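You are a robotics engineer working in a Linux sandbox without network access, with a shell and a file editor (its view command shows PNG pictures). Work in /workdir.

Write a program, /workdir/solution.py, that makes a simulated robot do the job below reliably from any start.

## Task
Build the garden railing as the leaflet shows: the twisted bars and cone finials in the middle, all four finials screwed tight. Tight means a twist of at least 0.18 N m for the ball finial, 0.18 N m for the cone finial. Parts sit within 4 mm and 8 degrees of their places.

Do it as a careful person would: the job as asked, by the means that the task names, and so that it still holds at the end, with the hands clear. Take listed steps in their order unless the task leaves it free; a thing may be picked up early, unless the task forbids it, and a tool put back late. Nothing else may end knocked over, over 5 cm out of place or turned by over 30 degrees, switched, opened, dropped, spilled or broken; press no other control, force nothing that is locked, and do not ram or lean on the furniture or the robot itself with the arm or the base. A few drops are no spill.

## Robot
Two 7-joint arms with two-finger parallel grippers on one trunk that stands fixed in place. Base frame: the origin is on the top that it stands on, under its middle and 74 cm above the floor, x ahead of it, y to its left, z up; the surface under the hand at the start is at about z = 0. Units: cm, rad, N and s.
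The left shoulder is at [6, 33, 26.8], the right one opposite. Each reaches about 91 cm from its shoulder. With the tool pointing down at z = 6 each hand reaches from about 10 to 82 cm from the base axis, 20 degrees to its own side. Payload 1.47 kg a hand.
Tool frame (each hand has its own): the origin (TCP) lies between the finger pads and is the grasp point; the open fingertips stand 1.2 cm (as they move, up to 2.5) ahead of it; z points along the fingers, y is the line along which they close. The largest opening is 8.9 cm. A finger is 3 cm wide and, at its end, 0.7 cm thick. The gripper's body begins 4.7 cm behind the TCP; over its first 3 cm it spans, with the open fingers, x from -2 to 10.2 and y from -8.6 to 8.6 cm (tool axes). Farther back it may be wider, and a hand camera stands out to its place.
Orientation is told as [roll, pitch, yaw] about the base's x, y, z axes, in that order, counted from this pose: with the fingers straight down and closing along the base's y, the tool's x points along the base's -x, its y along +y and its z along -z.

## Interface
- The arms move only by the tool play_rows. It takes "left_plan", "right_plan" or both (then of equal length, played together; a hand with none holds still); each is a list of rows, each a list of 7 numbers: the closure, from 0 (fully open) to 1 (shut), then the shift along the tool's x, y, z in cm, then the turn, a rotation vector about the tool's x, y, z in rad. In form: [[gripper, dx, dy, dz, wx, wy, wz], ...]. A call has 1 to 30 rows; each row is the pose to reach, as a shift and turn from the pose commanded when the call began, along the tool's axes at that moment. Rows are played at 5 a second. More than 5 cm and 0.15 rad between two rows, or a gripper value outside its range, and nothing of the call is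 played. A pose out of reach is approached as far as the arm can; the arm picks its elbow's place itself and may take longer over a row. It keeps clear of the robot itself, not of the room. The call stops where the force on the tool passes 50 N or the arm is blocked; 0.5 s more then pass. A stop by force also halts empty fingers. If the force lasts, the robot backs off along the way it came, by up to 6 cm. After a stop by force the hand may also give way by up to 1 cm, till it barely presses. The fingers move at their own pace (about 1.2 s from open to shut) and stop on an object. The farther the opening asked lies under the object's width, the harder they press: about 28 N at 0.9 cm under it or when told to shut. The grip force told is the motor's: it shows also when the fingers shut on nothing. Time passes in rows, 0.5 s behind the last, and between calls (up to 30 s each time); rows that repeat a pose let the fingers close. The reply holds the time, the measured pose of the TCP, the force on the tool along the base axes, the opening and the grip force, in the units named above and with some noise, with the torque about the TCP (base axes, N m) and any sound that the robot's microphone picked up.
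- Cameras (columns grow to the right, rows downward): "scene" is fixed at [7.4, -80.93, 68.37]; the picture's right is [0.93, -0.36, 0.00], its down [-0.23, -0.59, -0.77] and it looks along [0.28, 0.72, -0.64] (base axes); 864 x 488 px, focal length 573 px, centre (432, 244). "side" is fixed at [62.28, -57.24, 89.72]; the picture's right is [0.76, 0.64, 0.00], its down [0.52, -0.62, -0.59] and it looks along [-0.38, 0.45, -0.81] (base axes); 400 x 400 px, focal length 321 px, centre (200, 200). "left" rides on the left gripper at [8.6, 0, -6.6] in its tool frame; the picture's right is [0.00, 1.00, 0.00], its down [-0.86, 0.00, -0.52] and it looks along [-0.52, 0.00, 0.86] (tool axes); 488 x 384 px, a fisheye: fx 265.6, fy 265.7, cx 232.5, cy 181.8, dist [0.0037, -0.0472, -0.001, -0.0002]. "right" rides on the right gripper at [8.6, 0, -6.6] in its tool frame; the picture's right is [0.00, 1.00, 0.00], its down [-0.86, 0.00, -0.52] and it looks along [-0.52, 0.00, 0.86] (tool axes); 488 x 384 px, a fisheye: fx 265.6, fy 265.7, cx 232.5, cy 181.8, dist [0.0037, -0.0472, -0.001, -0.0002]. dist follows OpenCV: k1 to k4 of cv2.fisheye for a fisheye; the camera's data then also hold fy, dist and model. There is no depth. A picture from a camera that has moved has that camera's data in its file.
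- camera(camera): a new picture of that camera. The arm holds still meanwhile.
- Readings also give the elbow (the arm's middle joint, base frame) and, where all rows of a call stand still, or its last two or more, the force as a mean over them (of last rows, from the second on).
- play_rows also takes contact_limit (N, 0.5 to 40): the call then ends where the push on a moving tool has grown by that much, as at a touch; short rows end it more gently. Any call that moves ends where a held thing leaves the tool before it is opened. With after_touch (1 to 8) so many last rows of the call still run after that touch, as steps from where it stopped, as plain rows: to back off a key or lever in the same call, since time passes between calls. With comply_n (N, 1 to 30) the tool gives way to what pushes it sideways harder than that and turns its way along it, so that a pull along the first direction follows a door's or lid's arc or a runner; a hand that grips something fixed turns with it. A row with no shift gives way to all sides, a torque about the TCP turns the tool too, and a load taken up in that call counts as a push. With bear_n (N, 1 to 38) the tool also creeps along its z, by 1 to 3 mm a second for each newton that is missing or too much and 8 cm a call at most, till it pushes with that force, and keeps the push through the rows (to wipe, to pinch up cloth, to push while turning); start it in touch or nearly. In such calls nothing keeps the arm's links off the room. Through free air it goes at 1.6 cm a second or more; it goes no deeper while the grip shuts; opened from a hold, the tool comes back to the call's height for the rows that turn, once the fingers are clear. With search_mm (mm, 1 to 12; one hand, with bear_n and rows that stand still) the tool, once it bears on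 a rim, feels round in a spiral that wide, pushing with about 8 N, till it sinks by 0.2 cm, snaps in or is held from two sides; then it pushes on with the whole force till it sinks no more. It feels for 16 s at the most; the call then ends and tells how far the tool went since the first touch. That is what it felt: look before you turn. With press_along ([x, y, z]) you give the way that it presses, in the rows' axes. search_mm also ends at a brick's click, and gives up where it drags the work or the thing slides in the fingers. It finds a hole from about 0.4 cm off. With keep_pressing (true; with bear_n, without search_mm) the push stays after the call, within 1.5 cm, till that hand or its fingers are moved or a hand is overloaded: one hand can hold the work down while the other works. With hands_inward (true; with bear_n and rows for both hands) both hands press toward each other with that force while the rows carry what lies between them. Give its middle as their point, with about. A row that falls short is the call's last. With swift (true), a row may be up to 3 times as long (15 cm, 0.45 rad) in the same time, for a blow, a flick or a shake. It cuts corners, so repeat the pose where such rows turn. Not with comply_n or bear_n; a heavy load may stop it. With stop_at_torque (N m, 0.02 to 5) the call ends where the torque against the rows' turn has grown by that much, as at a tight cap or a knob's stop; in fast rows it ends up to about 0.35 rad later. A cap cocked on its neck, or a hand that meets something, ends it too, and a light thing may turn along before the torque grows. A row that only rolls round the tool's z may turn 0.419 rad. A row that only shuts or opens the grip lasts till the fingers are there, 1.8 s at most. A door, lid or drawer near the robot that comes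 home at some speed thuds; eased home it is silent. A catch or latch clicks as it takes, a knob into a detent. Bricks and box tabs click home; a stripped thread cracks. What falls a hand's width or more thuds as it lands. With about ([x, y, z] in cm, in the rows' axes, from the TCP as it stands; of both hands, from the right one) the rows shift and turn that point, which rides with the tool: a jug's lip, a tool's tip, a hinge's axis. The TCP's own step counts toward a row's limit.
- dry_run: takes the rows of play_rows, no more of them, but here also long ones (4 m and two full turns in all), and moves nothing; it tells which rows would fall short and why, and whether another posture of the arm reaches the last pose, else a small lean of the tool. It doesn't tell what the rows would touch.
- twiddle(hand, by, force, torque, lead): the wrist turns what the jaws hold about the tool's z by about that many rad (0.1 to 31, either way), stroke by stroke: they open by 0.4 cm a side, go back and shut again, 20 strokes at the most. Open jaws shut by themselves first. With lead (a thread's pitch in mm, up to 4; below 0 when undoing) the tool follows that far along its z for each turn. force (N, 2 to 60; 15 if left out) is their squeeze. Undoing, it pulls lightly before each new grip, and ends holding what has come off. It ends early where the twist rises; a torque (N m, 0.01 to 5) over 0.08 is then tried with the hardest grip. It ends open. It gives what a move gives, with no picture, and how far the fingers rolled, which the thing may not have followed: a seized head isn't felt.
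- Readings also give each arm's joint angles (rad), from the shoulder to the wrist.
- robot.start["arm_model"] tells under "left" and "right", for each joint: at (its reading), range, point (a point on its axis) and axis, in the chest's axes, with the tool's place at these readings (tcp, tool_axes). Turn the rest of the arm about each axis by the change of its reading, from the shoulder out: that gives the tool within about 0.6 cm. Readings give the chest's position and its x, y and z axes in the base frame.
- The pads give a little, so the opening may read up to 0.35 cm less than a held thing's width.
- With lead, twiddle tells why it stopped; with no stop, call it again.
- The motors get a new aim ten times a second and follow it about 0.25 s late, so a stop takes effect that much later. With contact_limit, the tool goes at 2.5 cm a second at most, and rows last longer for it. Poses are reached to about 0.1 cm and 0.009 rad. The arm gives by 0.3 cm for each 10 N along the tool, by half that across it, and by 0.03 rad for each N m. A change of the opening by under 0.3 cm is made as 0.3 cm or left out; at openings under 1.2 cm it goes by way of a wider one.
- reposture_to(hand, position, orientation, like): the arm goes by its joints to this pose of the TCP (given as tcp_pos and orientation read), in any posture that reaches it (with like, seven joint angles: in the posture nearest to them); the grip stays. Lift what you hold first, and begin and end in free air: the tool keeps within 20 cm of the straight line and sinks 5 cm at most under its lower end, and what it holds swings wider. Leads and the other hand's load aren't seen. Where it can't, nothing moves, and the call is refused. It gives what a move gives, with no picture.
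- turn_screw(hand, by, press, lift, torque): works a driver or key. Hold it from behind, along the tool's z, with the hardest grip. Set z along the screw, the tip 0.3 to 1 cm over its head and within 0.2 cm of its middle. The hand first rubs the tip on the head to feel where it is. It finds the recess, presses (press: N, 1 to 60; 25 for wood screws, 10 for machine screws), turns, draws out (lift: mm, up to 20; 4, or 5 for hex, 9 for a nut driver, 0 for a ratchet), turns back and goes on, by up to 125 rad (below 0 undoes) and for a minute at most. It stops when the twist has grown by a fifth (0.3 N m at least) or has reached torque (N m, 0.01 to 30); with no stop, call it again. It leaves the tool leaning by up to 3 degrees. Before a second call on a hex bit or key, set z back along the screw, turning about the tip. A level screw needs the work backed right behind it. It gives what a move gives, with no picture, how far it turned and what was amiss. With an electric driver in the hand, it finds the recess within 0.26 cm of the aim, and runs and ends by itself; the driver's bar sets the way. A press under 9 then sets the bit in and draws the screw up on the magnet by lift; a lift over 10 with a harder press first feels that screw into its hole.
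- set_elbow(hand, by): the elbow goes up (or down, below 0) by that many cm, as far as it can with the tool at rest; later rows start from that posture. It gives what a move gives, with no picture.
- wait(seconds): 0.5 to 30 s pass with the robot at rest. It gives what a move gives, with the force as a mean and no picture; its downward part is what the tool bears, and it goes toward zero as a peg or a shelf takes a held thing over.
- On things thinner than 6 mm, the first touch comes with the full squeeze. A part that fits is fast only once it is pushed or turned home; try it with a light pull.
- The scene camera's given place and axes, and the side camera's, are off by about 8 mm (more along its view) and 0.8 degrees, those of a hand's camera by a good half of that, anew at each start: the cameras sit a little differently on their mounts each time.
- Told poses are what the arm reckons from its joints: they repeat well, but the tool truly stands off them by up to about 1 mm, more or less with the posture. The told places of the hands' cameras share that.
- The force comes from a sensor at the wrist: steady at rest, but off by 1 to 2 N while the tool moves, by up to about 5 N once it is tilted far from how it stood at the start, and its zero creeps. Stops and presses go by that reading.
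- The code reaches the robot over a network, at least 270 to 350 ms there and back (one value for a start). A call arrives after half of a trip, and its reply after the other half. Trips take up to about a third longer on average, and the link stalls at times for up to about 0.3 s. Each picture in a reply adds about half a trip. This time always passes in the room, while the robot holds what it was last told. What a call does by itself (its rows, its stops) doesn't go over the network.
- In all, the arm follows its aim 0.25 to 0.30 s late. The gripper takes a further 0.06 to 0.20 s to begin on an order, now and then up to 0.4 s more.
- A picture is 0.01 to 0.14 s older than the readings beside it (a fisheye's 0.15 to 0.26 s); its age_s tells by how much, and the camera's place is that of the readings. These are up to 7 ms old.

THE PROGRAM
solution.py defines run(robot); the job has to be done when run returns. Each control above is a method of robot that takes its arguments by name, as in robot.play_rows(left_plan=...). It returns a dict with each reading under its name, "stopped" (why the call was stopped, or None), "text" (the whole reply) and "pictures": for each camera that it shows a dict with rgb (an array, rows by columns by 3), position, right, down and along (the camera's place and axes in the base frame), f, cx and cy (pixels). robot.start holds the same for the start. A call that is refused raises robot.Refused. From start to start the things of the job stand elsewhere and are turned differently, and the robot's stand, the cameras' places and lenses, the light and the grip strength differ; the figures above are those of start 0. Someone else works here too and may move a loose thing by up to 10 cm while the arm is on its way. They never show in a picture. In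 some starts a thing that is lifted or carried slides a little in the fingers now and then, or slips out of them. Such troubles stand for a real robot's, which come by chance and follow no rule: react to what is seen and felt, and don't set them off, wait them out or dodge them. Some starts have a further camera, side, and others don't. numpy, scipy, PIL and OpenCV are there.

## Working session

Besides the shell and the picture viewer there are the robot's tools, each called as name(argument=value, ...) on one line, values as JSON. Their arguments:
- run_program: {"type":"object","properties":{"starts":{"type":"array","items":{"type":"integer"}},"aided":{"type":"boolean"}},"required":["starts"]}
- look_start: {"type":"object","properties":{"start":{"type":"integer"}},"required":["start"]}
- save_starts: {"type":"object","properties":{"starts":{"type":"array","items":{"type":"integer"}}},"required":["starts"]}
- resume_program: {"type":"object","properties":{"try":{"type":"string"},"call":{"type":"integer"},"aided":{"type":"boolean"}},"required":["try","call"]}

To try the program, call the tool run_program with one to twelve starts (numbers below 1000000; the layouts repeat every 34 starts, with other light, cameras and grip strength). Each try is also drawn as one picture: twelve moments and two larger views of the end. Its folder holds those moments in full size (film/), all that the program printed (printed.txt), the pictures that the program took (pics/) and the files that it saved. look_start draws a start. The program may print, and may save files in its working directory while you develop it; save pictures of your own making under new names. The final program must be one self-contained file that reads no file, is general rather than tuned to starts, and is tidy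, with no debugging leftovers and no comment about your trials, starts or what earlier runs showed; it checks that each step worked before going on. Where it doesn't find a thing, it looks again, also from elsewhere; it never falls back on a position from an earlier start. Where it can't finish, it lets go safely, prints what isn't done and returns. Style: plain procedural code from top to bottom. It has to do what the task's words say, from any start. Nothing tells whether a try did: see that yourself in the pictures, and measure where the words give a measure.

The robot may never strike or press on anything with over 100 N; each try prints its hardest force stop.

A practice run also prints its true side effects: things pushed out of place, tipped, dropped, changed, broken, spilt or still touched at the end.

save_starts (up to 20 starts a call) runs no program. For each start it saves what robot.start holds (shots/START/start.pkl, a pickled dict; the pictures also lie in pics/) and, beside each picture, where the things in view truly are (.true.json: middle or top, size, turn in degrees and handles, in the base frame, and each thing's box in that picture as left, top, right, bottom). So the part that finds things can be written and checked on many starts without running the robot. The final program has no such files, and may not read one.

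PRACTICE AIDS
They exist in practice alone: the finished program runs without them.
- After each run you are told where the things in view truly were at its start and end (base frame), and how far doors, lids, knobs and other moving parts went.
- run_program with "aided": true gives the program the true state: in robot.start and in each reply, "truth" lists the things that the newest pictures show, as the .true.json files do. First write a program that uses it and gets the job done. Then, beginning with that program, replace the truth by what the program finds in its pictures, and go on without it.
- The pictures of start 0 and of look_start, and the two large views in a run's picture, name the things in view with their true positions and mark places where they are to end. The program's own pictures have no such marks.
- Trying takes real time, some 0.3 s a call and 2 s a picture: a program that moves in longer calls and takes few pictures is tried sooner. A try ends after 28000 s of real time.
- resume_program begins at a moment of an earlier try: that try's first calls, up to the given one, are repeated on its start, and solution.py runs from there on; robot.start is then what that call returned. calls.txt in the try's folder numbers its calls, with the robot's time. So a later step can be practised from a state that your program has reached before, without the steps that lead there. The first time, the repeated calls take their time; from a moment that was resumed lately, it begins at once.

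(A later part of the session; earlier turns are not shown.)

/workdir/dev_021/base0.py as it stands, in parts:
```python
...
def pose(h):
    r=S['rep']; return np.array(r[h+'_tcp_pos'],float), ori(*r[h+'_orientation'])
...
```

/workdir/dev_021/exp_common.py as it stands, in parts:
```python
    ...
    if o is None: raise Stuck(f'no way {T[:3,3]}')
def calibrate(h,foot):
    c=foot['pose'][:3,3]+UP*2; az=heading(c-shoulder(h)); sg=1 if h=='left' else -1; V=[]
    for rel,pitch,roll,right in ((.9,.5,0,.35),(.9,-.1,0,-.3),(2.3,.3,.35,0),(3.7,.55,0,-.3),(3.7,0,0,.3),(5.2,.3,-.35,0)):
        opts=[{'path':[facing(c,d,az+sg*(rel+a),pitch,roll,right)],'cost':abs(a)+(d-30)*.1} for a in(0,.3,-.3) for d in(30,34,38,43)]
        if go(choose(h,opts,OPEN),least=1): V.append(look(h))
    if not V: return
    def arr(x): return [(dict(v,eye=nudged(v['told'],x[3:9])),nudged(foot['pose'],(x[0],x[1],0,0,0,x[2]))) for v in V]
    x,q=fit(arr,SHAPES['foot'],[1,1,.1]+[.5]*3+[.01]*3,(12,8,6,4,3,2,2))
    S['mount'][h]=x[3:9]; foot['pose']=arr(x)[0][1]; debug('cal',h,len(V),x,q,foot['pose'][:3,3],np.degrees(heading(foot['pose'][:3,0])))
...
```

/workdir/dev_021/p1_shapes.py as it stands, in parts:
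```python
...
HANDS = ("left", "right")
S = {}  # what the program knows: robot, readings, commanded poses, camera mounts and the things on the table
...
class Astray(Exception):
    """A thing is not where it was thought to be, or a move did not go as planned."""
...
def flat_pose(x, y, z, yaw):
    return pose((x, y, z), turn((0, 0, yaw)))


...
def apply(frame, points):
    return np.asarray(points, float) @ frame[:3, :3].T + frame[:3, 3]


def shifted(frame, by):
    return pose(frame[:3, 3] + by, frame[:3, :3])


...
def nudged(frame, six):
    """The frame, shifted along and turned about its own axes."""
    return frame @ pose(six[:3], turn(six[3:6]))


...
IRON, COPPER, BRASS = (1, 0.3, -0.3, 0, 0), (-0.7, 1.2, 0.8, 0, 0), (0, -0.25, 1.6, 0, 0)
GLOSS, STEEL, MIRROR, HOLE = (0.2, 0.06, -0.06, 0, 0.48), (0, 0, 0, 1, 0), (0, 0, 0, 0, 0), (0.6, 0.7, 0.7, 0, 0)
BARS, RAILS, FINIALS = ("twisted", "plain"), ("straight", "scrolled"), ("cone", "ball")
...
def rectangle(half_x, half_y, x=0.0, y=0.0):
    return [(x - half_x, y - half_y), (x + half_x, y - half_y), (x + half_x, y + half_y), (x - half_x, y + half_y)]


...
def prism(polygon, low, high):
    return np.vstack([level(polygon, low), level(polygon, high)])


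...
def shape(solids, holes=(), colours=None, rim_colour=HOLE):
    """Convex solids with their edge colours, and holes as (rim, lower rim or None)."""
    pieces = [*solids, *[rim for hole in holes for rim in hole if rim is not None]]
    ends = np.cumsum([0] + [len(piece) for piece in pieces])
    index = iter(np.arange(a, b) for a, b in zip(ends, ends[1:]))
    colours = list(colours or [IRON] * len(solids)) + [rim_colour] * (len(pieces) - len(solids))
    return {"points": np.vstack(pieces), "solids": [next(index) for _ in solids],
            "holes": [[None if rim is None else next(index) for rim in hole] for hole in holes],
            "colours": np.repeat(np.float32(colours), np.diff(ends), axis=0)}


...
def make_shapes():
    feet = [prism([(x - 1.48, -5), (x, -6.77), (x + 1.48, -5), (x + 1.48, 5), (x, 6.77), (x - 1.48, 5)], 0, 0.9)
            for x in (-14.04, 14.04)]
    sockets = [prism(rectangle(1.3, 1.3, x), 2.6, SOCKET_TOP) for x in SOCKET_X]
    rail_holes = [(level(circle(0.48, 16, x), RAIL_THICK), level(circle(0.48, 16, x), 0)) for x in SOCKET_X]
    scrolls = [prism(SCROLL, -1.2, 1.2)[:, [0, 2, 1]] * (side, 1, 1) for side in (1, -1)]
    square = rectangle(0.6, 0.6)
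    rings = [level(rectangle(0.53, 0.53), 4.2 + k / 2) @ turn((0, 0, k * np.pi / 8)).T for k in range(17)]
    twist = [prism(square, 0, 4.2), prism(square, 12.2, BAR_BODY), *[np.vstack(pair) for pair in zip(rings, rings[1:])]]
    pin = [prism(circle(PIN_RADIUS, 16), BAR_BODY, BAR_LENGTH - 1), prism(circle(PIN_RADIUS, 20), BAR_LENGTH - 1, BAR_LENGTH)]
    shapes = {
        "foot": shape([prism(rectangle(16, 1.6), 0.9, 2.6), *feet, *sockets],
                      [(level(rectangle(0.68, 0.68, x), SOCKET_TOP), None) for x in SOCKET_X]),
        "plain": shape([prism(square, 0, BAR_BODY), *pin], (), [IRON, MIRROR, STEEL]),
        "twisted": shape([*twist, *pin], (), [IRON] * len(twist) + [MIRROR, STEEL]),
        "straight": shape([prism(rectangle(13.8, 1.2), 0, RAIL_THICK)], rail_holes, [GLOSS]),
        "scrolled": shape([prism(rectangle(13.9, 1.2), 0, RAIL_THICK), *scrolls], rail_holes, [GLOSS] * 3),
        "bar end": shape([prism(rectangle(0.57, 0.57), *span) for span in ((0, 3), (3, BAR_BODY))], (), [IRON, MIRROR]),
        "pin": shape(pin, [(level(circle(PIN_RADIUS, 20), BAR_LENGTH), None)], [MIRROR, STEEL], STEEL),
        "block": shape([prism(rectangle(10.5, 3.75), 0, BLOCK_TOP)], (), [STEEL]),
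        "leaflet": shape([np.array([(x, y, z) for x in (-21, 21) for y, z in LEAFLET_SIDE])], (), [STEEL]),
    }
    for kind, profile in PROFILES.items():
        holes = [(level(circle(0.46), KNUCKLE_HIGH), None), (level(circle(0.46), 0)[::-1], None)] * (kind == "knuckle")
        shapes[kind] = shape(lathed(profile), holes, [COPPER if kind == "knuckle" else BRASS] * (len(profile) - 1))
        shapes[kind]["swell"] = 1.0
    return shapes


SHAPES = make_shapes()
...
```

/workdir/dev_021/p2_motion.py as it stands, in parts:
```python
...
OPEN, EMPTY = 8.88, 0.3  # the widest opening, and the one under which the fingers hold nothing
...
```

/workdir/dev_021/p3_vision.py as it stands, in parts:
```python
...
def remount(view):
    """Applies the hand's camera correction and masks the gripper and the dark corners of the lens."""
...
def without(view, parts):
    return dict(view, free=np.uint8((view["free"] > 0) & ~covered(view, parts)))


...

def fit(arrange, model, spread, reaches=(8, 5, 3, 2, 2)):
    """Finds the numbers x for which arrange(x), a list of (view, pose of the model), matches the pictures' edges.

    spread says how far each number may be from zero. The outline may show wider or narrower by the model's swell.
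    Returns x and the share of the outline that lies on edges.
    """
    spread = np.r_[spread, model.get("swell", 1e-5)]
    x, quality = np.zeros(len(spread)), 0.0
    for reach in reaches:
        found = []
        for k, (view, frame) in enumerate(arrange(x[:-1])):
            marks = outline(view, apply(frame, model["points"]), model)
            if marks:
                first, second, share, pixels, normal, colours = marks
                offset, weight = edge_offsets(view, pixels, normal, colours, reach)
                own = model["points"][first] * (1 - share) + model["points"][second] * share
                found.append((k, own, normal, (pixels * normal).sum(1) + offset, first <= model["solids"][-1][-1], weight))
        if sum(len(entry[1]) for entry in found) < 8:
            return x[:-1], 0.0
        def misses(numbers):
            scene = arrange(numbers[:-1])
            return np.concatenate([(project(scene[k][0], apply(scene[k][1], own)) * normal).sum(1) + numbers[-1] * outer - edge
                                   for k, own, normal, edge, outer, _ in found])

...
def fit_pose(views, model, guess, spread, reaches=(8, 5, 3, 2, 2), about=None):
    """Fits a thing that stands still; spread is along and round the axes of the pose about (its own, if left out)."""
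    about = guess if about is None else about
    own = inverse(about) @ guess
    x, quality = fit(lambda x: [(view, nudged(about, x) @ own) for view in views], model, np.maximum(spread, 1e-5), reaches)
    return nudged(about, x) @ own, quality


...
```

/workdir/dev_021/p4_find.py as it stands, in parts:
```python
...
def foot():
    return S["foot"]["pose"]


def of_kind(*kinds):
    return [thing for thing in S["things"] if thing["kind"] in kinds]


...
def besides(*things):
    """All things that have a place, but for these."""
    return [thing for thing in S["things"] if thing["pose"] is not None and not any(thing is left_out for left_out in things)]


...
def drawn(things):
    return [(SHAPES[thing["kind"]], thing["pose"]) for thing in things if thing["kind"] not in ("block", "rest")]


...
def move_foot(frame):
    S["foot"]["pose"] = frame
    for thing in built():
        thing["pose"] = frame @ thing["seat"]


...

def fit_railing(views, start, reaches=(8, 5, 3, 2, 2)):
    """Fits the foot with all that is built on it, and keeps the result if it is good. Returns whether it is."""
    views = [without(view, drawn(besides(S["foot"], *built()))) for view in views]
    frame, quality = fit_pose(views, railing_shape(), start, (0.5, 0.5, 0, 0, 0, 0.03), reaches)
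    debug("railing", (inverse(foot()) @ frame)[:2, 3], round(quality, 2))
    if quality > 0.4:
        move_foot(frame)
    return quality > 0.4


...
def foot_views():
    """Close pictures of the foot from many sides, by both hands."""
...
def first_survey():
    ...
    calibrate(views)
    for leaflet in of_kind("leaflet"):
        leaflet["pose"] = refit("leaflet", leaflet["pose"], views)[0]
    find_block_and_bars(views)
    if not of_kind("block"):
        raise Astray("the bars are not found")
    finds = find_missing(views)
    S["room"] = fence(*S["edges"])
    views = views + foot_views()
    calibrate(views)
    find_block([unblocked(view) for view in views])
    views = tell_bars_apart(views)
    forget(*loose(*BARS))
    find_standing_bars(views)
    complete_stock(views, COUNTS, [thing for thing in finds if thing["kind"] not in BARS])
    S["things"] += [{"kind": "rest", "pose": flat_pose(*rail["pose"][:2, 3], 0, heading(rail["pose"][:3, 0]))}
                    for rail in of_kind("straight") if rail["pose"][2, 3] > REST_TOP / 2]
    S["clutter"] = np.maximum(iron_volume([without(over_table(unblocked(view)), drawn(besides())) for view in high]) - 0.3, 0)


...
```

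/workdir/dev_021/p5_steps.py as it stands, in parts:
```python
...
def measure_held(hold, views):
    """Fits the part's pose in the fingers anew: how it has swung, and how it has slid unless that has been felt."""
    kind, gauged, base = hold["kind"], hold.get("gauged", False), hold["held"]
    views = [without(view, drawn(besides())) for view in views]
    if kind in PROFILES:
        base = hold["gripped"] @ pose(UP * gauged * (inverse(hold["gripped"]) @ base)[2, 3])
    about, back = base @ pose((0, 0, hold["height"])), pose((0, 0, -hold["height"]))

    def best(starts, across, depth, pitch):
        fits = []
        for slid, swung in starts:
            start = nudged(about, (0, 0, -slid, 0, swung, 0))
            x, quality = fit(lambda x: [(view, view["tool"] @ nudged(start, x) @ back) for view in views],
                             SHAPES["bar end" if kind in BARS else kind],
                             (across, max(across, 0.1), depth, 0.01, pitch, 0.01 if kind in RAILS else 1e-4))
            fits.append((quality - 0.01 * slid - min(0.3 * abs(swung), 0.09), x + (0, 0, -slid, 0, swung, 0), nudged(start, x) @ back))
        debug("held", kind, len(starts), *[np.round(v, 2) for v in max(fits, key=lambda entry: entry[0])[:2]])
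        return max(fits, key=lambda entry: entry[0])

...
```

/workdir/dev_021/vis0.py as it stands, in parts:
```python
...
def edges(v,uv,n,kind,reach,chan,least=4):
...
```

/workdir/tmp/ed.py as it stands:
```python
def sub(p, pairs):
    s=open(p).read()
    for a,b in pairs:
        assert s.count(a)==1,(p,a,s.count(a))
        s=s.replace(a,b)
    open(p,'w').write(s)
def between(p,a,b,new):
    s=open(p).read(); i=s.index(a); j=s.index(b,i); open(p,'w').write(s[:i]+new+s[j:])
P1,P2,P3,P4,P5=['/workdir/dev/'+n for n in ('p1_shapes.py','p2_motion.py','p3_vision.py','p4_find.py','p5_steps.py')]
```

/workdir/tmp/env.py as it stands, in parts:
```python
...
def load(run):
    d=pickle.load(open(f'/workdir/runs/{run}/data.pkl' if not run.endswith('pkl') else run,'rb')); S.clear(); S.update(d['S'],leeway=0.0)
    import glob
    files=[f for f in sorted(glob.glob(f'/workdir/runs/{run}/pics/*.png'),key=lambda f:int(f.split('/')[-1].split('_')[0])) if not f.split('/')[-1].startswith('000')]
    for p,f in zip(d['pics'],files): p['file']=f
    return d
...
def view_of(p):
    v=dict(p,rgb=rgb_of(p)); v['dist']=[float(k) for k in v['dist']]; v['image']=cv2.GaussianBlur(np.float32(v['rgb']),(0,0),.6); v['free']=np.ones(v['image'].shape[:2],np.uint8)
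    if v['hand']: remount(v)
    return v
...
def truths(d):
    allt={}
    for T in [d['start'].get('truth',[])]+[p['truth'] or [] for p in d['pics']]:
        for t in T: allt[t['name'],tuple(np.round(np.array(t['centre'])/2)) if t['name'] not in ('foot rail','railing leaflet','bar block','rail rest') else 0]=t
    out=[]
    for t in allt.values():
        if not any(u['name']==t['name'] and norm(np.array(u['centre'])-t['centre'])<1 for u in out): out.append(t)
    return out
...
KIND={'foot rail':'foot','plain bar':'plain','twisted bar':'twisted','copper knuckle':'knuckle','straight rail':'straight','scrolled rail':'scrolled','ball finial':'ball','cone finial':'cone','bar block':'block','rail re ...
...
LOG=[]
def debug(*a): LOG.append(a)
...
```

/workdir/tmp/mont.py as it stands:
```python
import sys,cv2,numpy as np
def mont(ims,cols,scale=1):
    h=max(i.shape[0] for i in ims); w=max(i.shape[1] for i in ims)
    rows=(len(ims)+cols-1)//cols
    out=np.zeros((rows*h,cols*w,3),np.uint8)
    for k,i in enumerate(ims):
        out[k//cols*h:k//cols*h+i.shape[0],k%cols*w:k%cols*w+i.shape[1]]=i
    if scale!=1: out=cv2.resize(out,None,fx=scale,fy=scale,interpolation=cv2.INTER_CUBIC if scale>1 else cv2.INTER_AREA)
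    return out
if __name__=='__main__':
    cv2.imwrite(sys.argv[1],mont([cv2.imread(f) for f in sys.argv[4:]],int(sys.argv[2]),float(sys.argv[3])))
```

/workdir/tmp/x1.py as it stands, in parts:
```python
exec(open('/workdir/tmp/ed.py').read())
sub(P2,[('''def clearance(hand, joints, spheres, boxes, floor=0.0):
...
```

View /workdir/tmp/a.png

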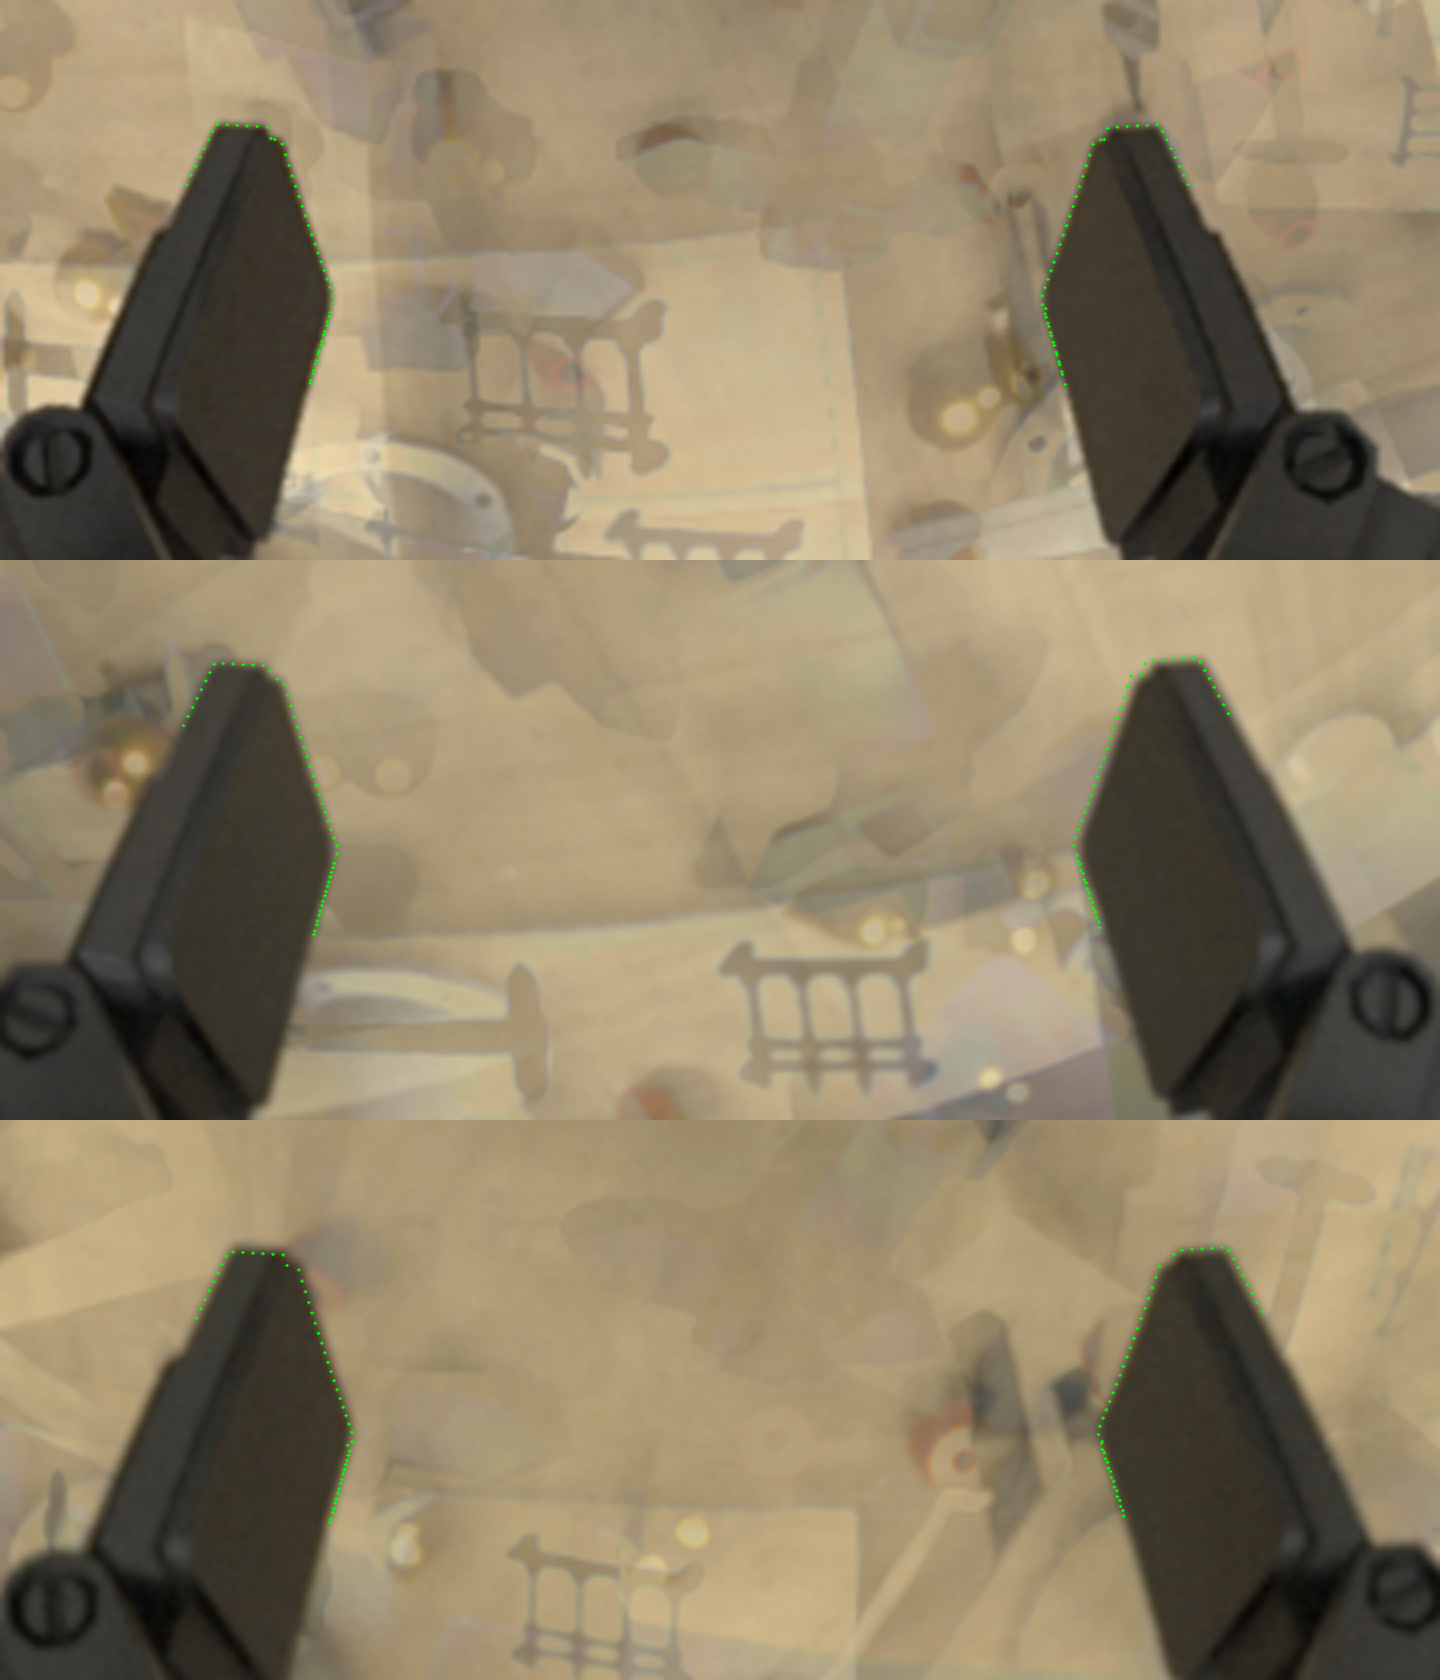

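```bash
cd /workdir && cat > tmp/e1.py <<'E'
exec(open('/workdir/tmp/ed.py').read())
sub(P1,[('''    shapes = {
        "foot"''','''    plate, pad = rectangle(1.59, 0.315, 0, 4.845), rectangle(1.37, 0.046, 0, 4.483)
    finger = [prism(plate, -0.38, 0.92), prism(pad, -0.33, 0.97),
              np.vstack([prism(pad, -3, -0.33), prism(rectangle(1.9, 0.6, 0, 4.845), -3, -0.39)])]
    shapes = {
        "open fingers": shape([piece * (1, side, 1) for piece in finger for side in (1, -1)], (), [IRON] * 4 + [MIRROR] * 2),
        "foot"''')])
sub(P3,[('''def fit(arrange, model, spread, reaches=(8, 5, 3, 2, 2)):
    """Finds the numbers x for which arrange(x), a list of (view, pose of the model), matches the pictures' edges.

    spread says how far each number may be from zero. The outline may show wider or narrower by the model's swell.
''','''def fit(arrange, spread, reaches=(8, 5, 3, 2, 2), swell=1e-5):
    """Finds the numbers x for which arrange(x), a list of (view, shape, pose), matches the pictures' edges.

    spread says how far each number may be from zero, and swell by how many pixels the outline may show wider or narrower.
'''),
('spread = np.r_[spread, model.get("swell", 1e-5)]','spread = np.r_[spread, swell]'),
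('for k, (view, frame) in enumerate(arrange(x[:-1])):','for k, (view, model, frame) in enumerate(arrange(x[:-1])):'),
('apply(scene[k][1], own)','apply(scene[k][2], own)'),
('''    x, quality = fit(lambda x: [(view, nudged(about, x) @ own) for view in views], model, np.maximum(spread, 1e-5), reaches)
''','''    x, quality = fit(lambda x: [(view, model, nudged(about, x) @ own) for view in views],
                     np.maximum(spread, 1e-5), reaches, model["swell"])
''')])
sub(P1,[('''    return {"points": np.vstack(pieces), "solids"''','''    return {"points": np.vstack(pieces), "swell": 1e-5, "solids"''')])
sub(P3,[('def fit(arrange, spread, reaches=(8, 5, 3, 2, 2), swell=1e-5):','def fit(arrange, spread, reaches=(8, 5, 3, 2, 2), swell=1e-5):')])
sub(P5,[('''            x, quality = fit(lambda x: [(view, view["tool"] @ nudged(start, x) @ back) for view in views],
                             SHAPES["bar end" if kind in BARS else kind],
                             (across, max(across, 0.1), depth, 0.01, pitch, 0.01 if kind in RAILS else 1e-4))
''','''            spread = (across, max(across, 0.1), depth, 0.01, pitch, 0.01 if kind in RAILS else 1e-4)
            x, quality = fit(lambda x: [(view, model, view["tool"] @ nudged(start, x) @ back) for view in views],
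                             spread, swell=model["swell"])
'''),
('''    about, back = base @ pose((0, 0, hold["height"])), pose((0, 0, -hold["height"]))
''','''    about, back = base @ pose((0, 0, hold["height"])), pose((0, 0, -hold["height"]))
    model = SHAPES["bar end" if kind in BARS else kind]
''')])
between(P4,'def calibrate(','def fit_railing(','''def calibrate(views, fingers=False):
    """Fits the foot, how differently the two arms reckon its place, and the mounts of both hand cameras to the views.

    Once the mounts are roughly known, the hands' own fingers in the pictures settle them for things close by.
    """
    clear, start = [without(view, drawn(besides(S["foot"]))) for view in views], foot()
    whole = [dict(view, free=np.ones_like(view["free"])) for view in views if fingers and view["gap"] > OPEN - 0.1]

    def arrange(x):
        mounts = {hand: S["mount"][hand] + change for hand, change in zip(HANDS, x[6:].reshape(2, 6))}
        frames = {hand: shifted(nudged(start, (x[0], x[1], 0, 0, 0, x[2])), side * x[3:6]) for hand, side in zip(HANDS, (1, -1))}
        scene = [(view, SHAPES["foot"], frames[view["hand"]]) for view in clear]
        scene += [(view, SHAPES["open fingers"], view["tool"]) for view in whole]
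        return [(dict(view, eye=nudged(view["told"], mounts[view["hand"]])), model, frame) for view, model, frame in scene]

    x, quality = fit(arrange, [1, 1, 0.1] + [0.02] * 3 + ([0.4] * 3 + [0.01] * 3) * 2, (10, 7, 5, 3, 2, 2))
    debug("calibrate", len(views), x, round(quality, 2))
    if quality < 0.6:
        raise Astray("the foot rail is not in the same place in all pictures")
    move_foot(nudged(start, (x[0], x[1], 0, 0, 0, x[2])))
    for hand, change in zip(HANDS, x[6:].reshape(2, 6)):
        S["mount"][hand] = S["mount"][hand] + change
    for view in views:
        remount(view)


''')
sub(P4,[('''    views = views + foot_views()
    calibrate(views)
''','''    views = views + foot_views()
    calibrate(views)
    calibrate(views, fingers=True)
''')])
E
python3 tmp/e1.py; grep -n "fit(" dev/p[345]*.py | grep -v refit; cat > tmp/t6.py <<'E'
exec(open('/workdir/tmp/env.py').read())
import glob,os,time
runs=[os.path.basename(r) for r in sorted(glob.glob(sys.argv[1])) if '262' not in r]
for run in runs:
    d=load(run); T=truths(d); tf=[t for t in d['start']['truth'] if t['name']=='foot rail'][0]
    n=next(k for k,p in enumerate(d['pics']) if p['label']=='block')
    V=[view_of(p) for p in d['pics'][:n]]
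    S['things']=[S['foot']]+[{'kind':KIND[t['name']],'pose':flat_pose(*t['centre'][:2],.8,0)} for t in d['start']['truth'] if KIND[t['name']] in BARS]+of_kind('leaflet')
    old={h:S['mount'][h].copy() for h in HANDS}
    S['foot']['pose']=fit_pose(V,SHAPES['foot'],foot(),(1,1,0,0,0,.05))[0]
    LOG.clear(); t0=time.time(); calibrate(V,True)
    S['mount'],new=old,dict(S['mount']); 
    q=[fit_pose([v for v in V if v['hand']==h],SHAPES['open fingers'],np.eye(4),[0]*6)[1] for h in ()]
    fq=[fit(lambda x:[(dict(v,free=np.ones_like(v['free'])),SHAPES['open fingers'],v['tool']) for v in V if v['hand']==h],[1e-5],(2,))[1] for h in HANDS]
    print(run,'q%.2f'%LOG[-1][-1],'fing',np.round(fq,2),LOG[-1][2][3:6].round(2),*[((new[h]-old[h])*[1,1,1,100,100,100]).round(2) for h in HANDS],(foot()[:2,3]-tf['centre'][:2]).round(2),round(time.time()-t0))
E
python3 tmp/t6.py 'runs/021_*' & python3 tmp/t6.py 'runs/019_*' > tmp/o2.txt; wait; cat tmp/o2.txt
```

```text
dev/p3_vision.py:155:def fit(arrange, spread, reaches=(8, 5, 3, 2, 2), swell=1e-5):
dev/p3_vision.py:196:    x, quality = fit(lambda x: [(view, model, nudged(about, x) @ own) for view in views],
dev/p4_find.py:536:    x, quality = fit(arrange, [1, 1, 0.1] + [0.02] * 3 + ([0.4] * 3 + [0.01] * 3) * 2, (10, 7, 5, 3, 2, 2))
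dev/p5_steps.py:491:            x, quality = fit(lambda x: [(view, model, view["tool"] @ nudged(start, x) @ back) for view in views],
021_start277 q0.79 fing [0.48 0.68] [-0.03  0.01  0.03] [-0.03 -0.01 -0.01 -0.05  0.09  0.06] [-0.03 -0.02  0.07 -0.02  0.1  -0.01] [-0.04 -0.07] 2
021_start282 q0.77 fing [0.41 0.79] [-0.01  0.05  0.02] [ 0.03 -0.07  0.04 -0.19 -0.09  0.04] [ 0.   -0.01 -0.02 -0.06 -0.02  0.03] [-0.01 -0.  ] 2
021_start284 q0.82 fing [0.59 0.7 ] [0.03 0.05 0.01] [ 0.   -0.03  0.03 -0.08 -0.01  0.01] [ 0.02  0.02 -0.    0.06 -0.05 -0.04] [-0.02 -0.01] 2
021_start285 q0.70 fing [0.57 0.52] [-0.04 -0.04  0.01] [ 0.    0.    0.02  0.02 -0.01  0.01] [-0.14 -0.24  0.07 -0.66  0.33 -0.21] [0.06 0.07] 2
021_start286 q0.86 fing [0.62 0.86] [ 0.   -0.01  0.04] [ 0.   -0.    0.01 -0.   -0.01 -0.03] [-0.   -0.01 -0.02 -0.05  0.01 -0.06] [-0.11  0.05] 2
021_start293 q0.74 fing [0.52 0.63] [-0.02  0.05  0.05] [-0.02 -0.02 -0.01 -0.07  0.07  0.03] [-0.01 -0.08  0.03 -0.2   0.01  0.07] [ 0. -0.] 1
021_start296 q0.79 fing [0.49 0.52] [ 0.03 -0.06  0.04] [ 0.    0.03 -0.02  0.07 -0.01  0.02] [ 0.04  0.   -0.01  0.01 -0.11 -0.06] [-0.1  -0.06] 1
021_start303 q0.80 fing [0.39 0.51] [-0.02  0.02 -0.  ] [ 0.02 -0.02 -0.01 -0.07 -0.05 -0.02] [ 0.03 -0.01 -0.03 -0.05 -0.08 -0.04] [0.05 0.05] 1
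021_start304 q0.78 fing [0.44 0.81] [-0.01  0.03  0.04] [-0.07 -0.05 -0.   -0.15  0.2   0.12] [-0.03 -0.01  0.02 -0.01  0.08  0.08] [-0.05  0.09] 1
021_start305 q0.76 fing [0.49 0.62] [-0.01 -0.07  0.06] [ 0.01  0.    0.01  0.01 -0.02 -0.02] [ 0.03 -0.   -0.03 -0.04 -0.09 -0.03] [-0.01  0.  ] 1
019_start1043 q0.67 fing [0.6  0.82] [ 0.04 -0.03 -0.01] [-0.03 -0.03  0.05 -0.05  0.08  0.11] [ 0.22 -0.2   0.03 -0.52 -0.56  0.1 ] [-0.11  0.02] 1
019_start1044 q0.86 fing [0.54 0.84] [-0.05  0.01 -0.02] [ 0.01 -0.01  0.03 -0.   -0.03  0.  ] [ 0.02  0.01 -0.03  0.   -0.06 -0.05] [-0.1   0.03] 2
019_start239 q0.83 fing [0.76 0.77] [ 0.06 -0.02  0.03] [ 0.04 -0.03  0.01 -0.07 -0.1  -0.02] [ 0.05  0.08 -0.01  0.22 -0.15 -0.04] [-0.03  0.03] 2
019_start240 q0.81 fing [0.68 0.63] [-0.06 -0.05  0.01] [ 0.04  0.01  0.05  0.04 -0.12 -0.09] [-0.03  0.01 -0.01  0.01  0.07 -0.03] [ 0.09 -0.04] 2Traceback (most recent call last):
  File "/workdir/tmp/t6.py", line 11, in <module>
    LOG.clear(); t0=time.time(); calibrate(V,True)
                                 ~~~~~~~~~^^^^^^^^
  File "<string>", line 1433, in calibrate
Astray: the foot rail is not in the same place in all pictures
```

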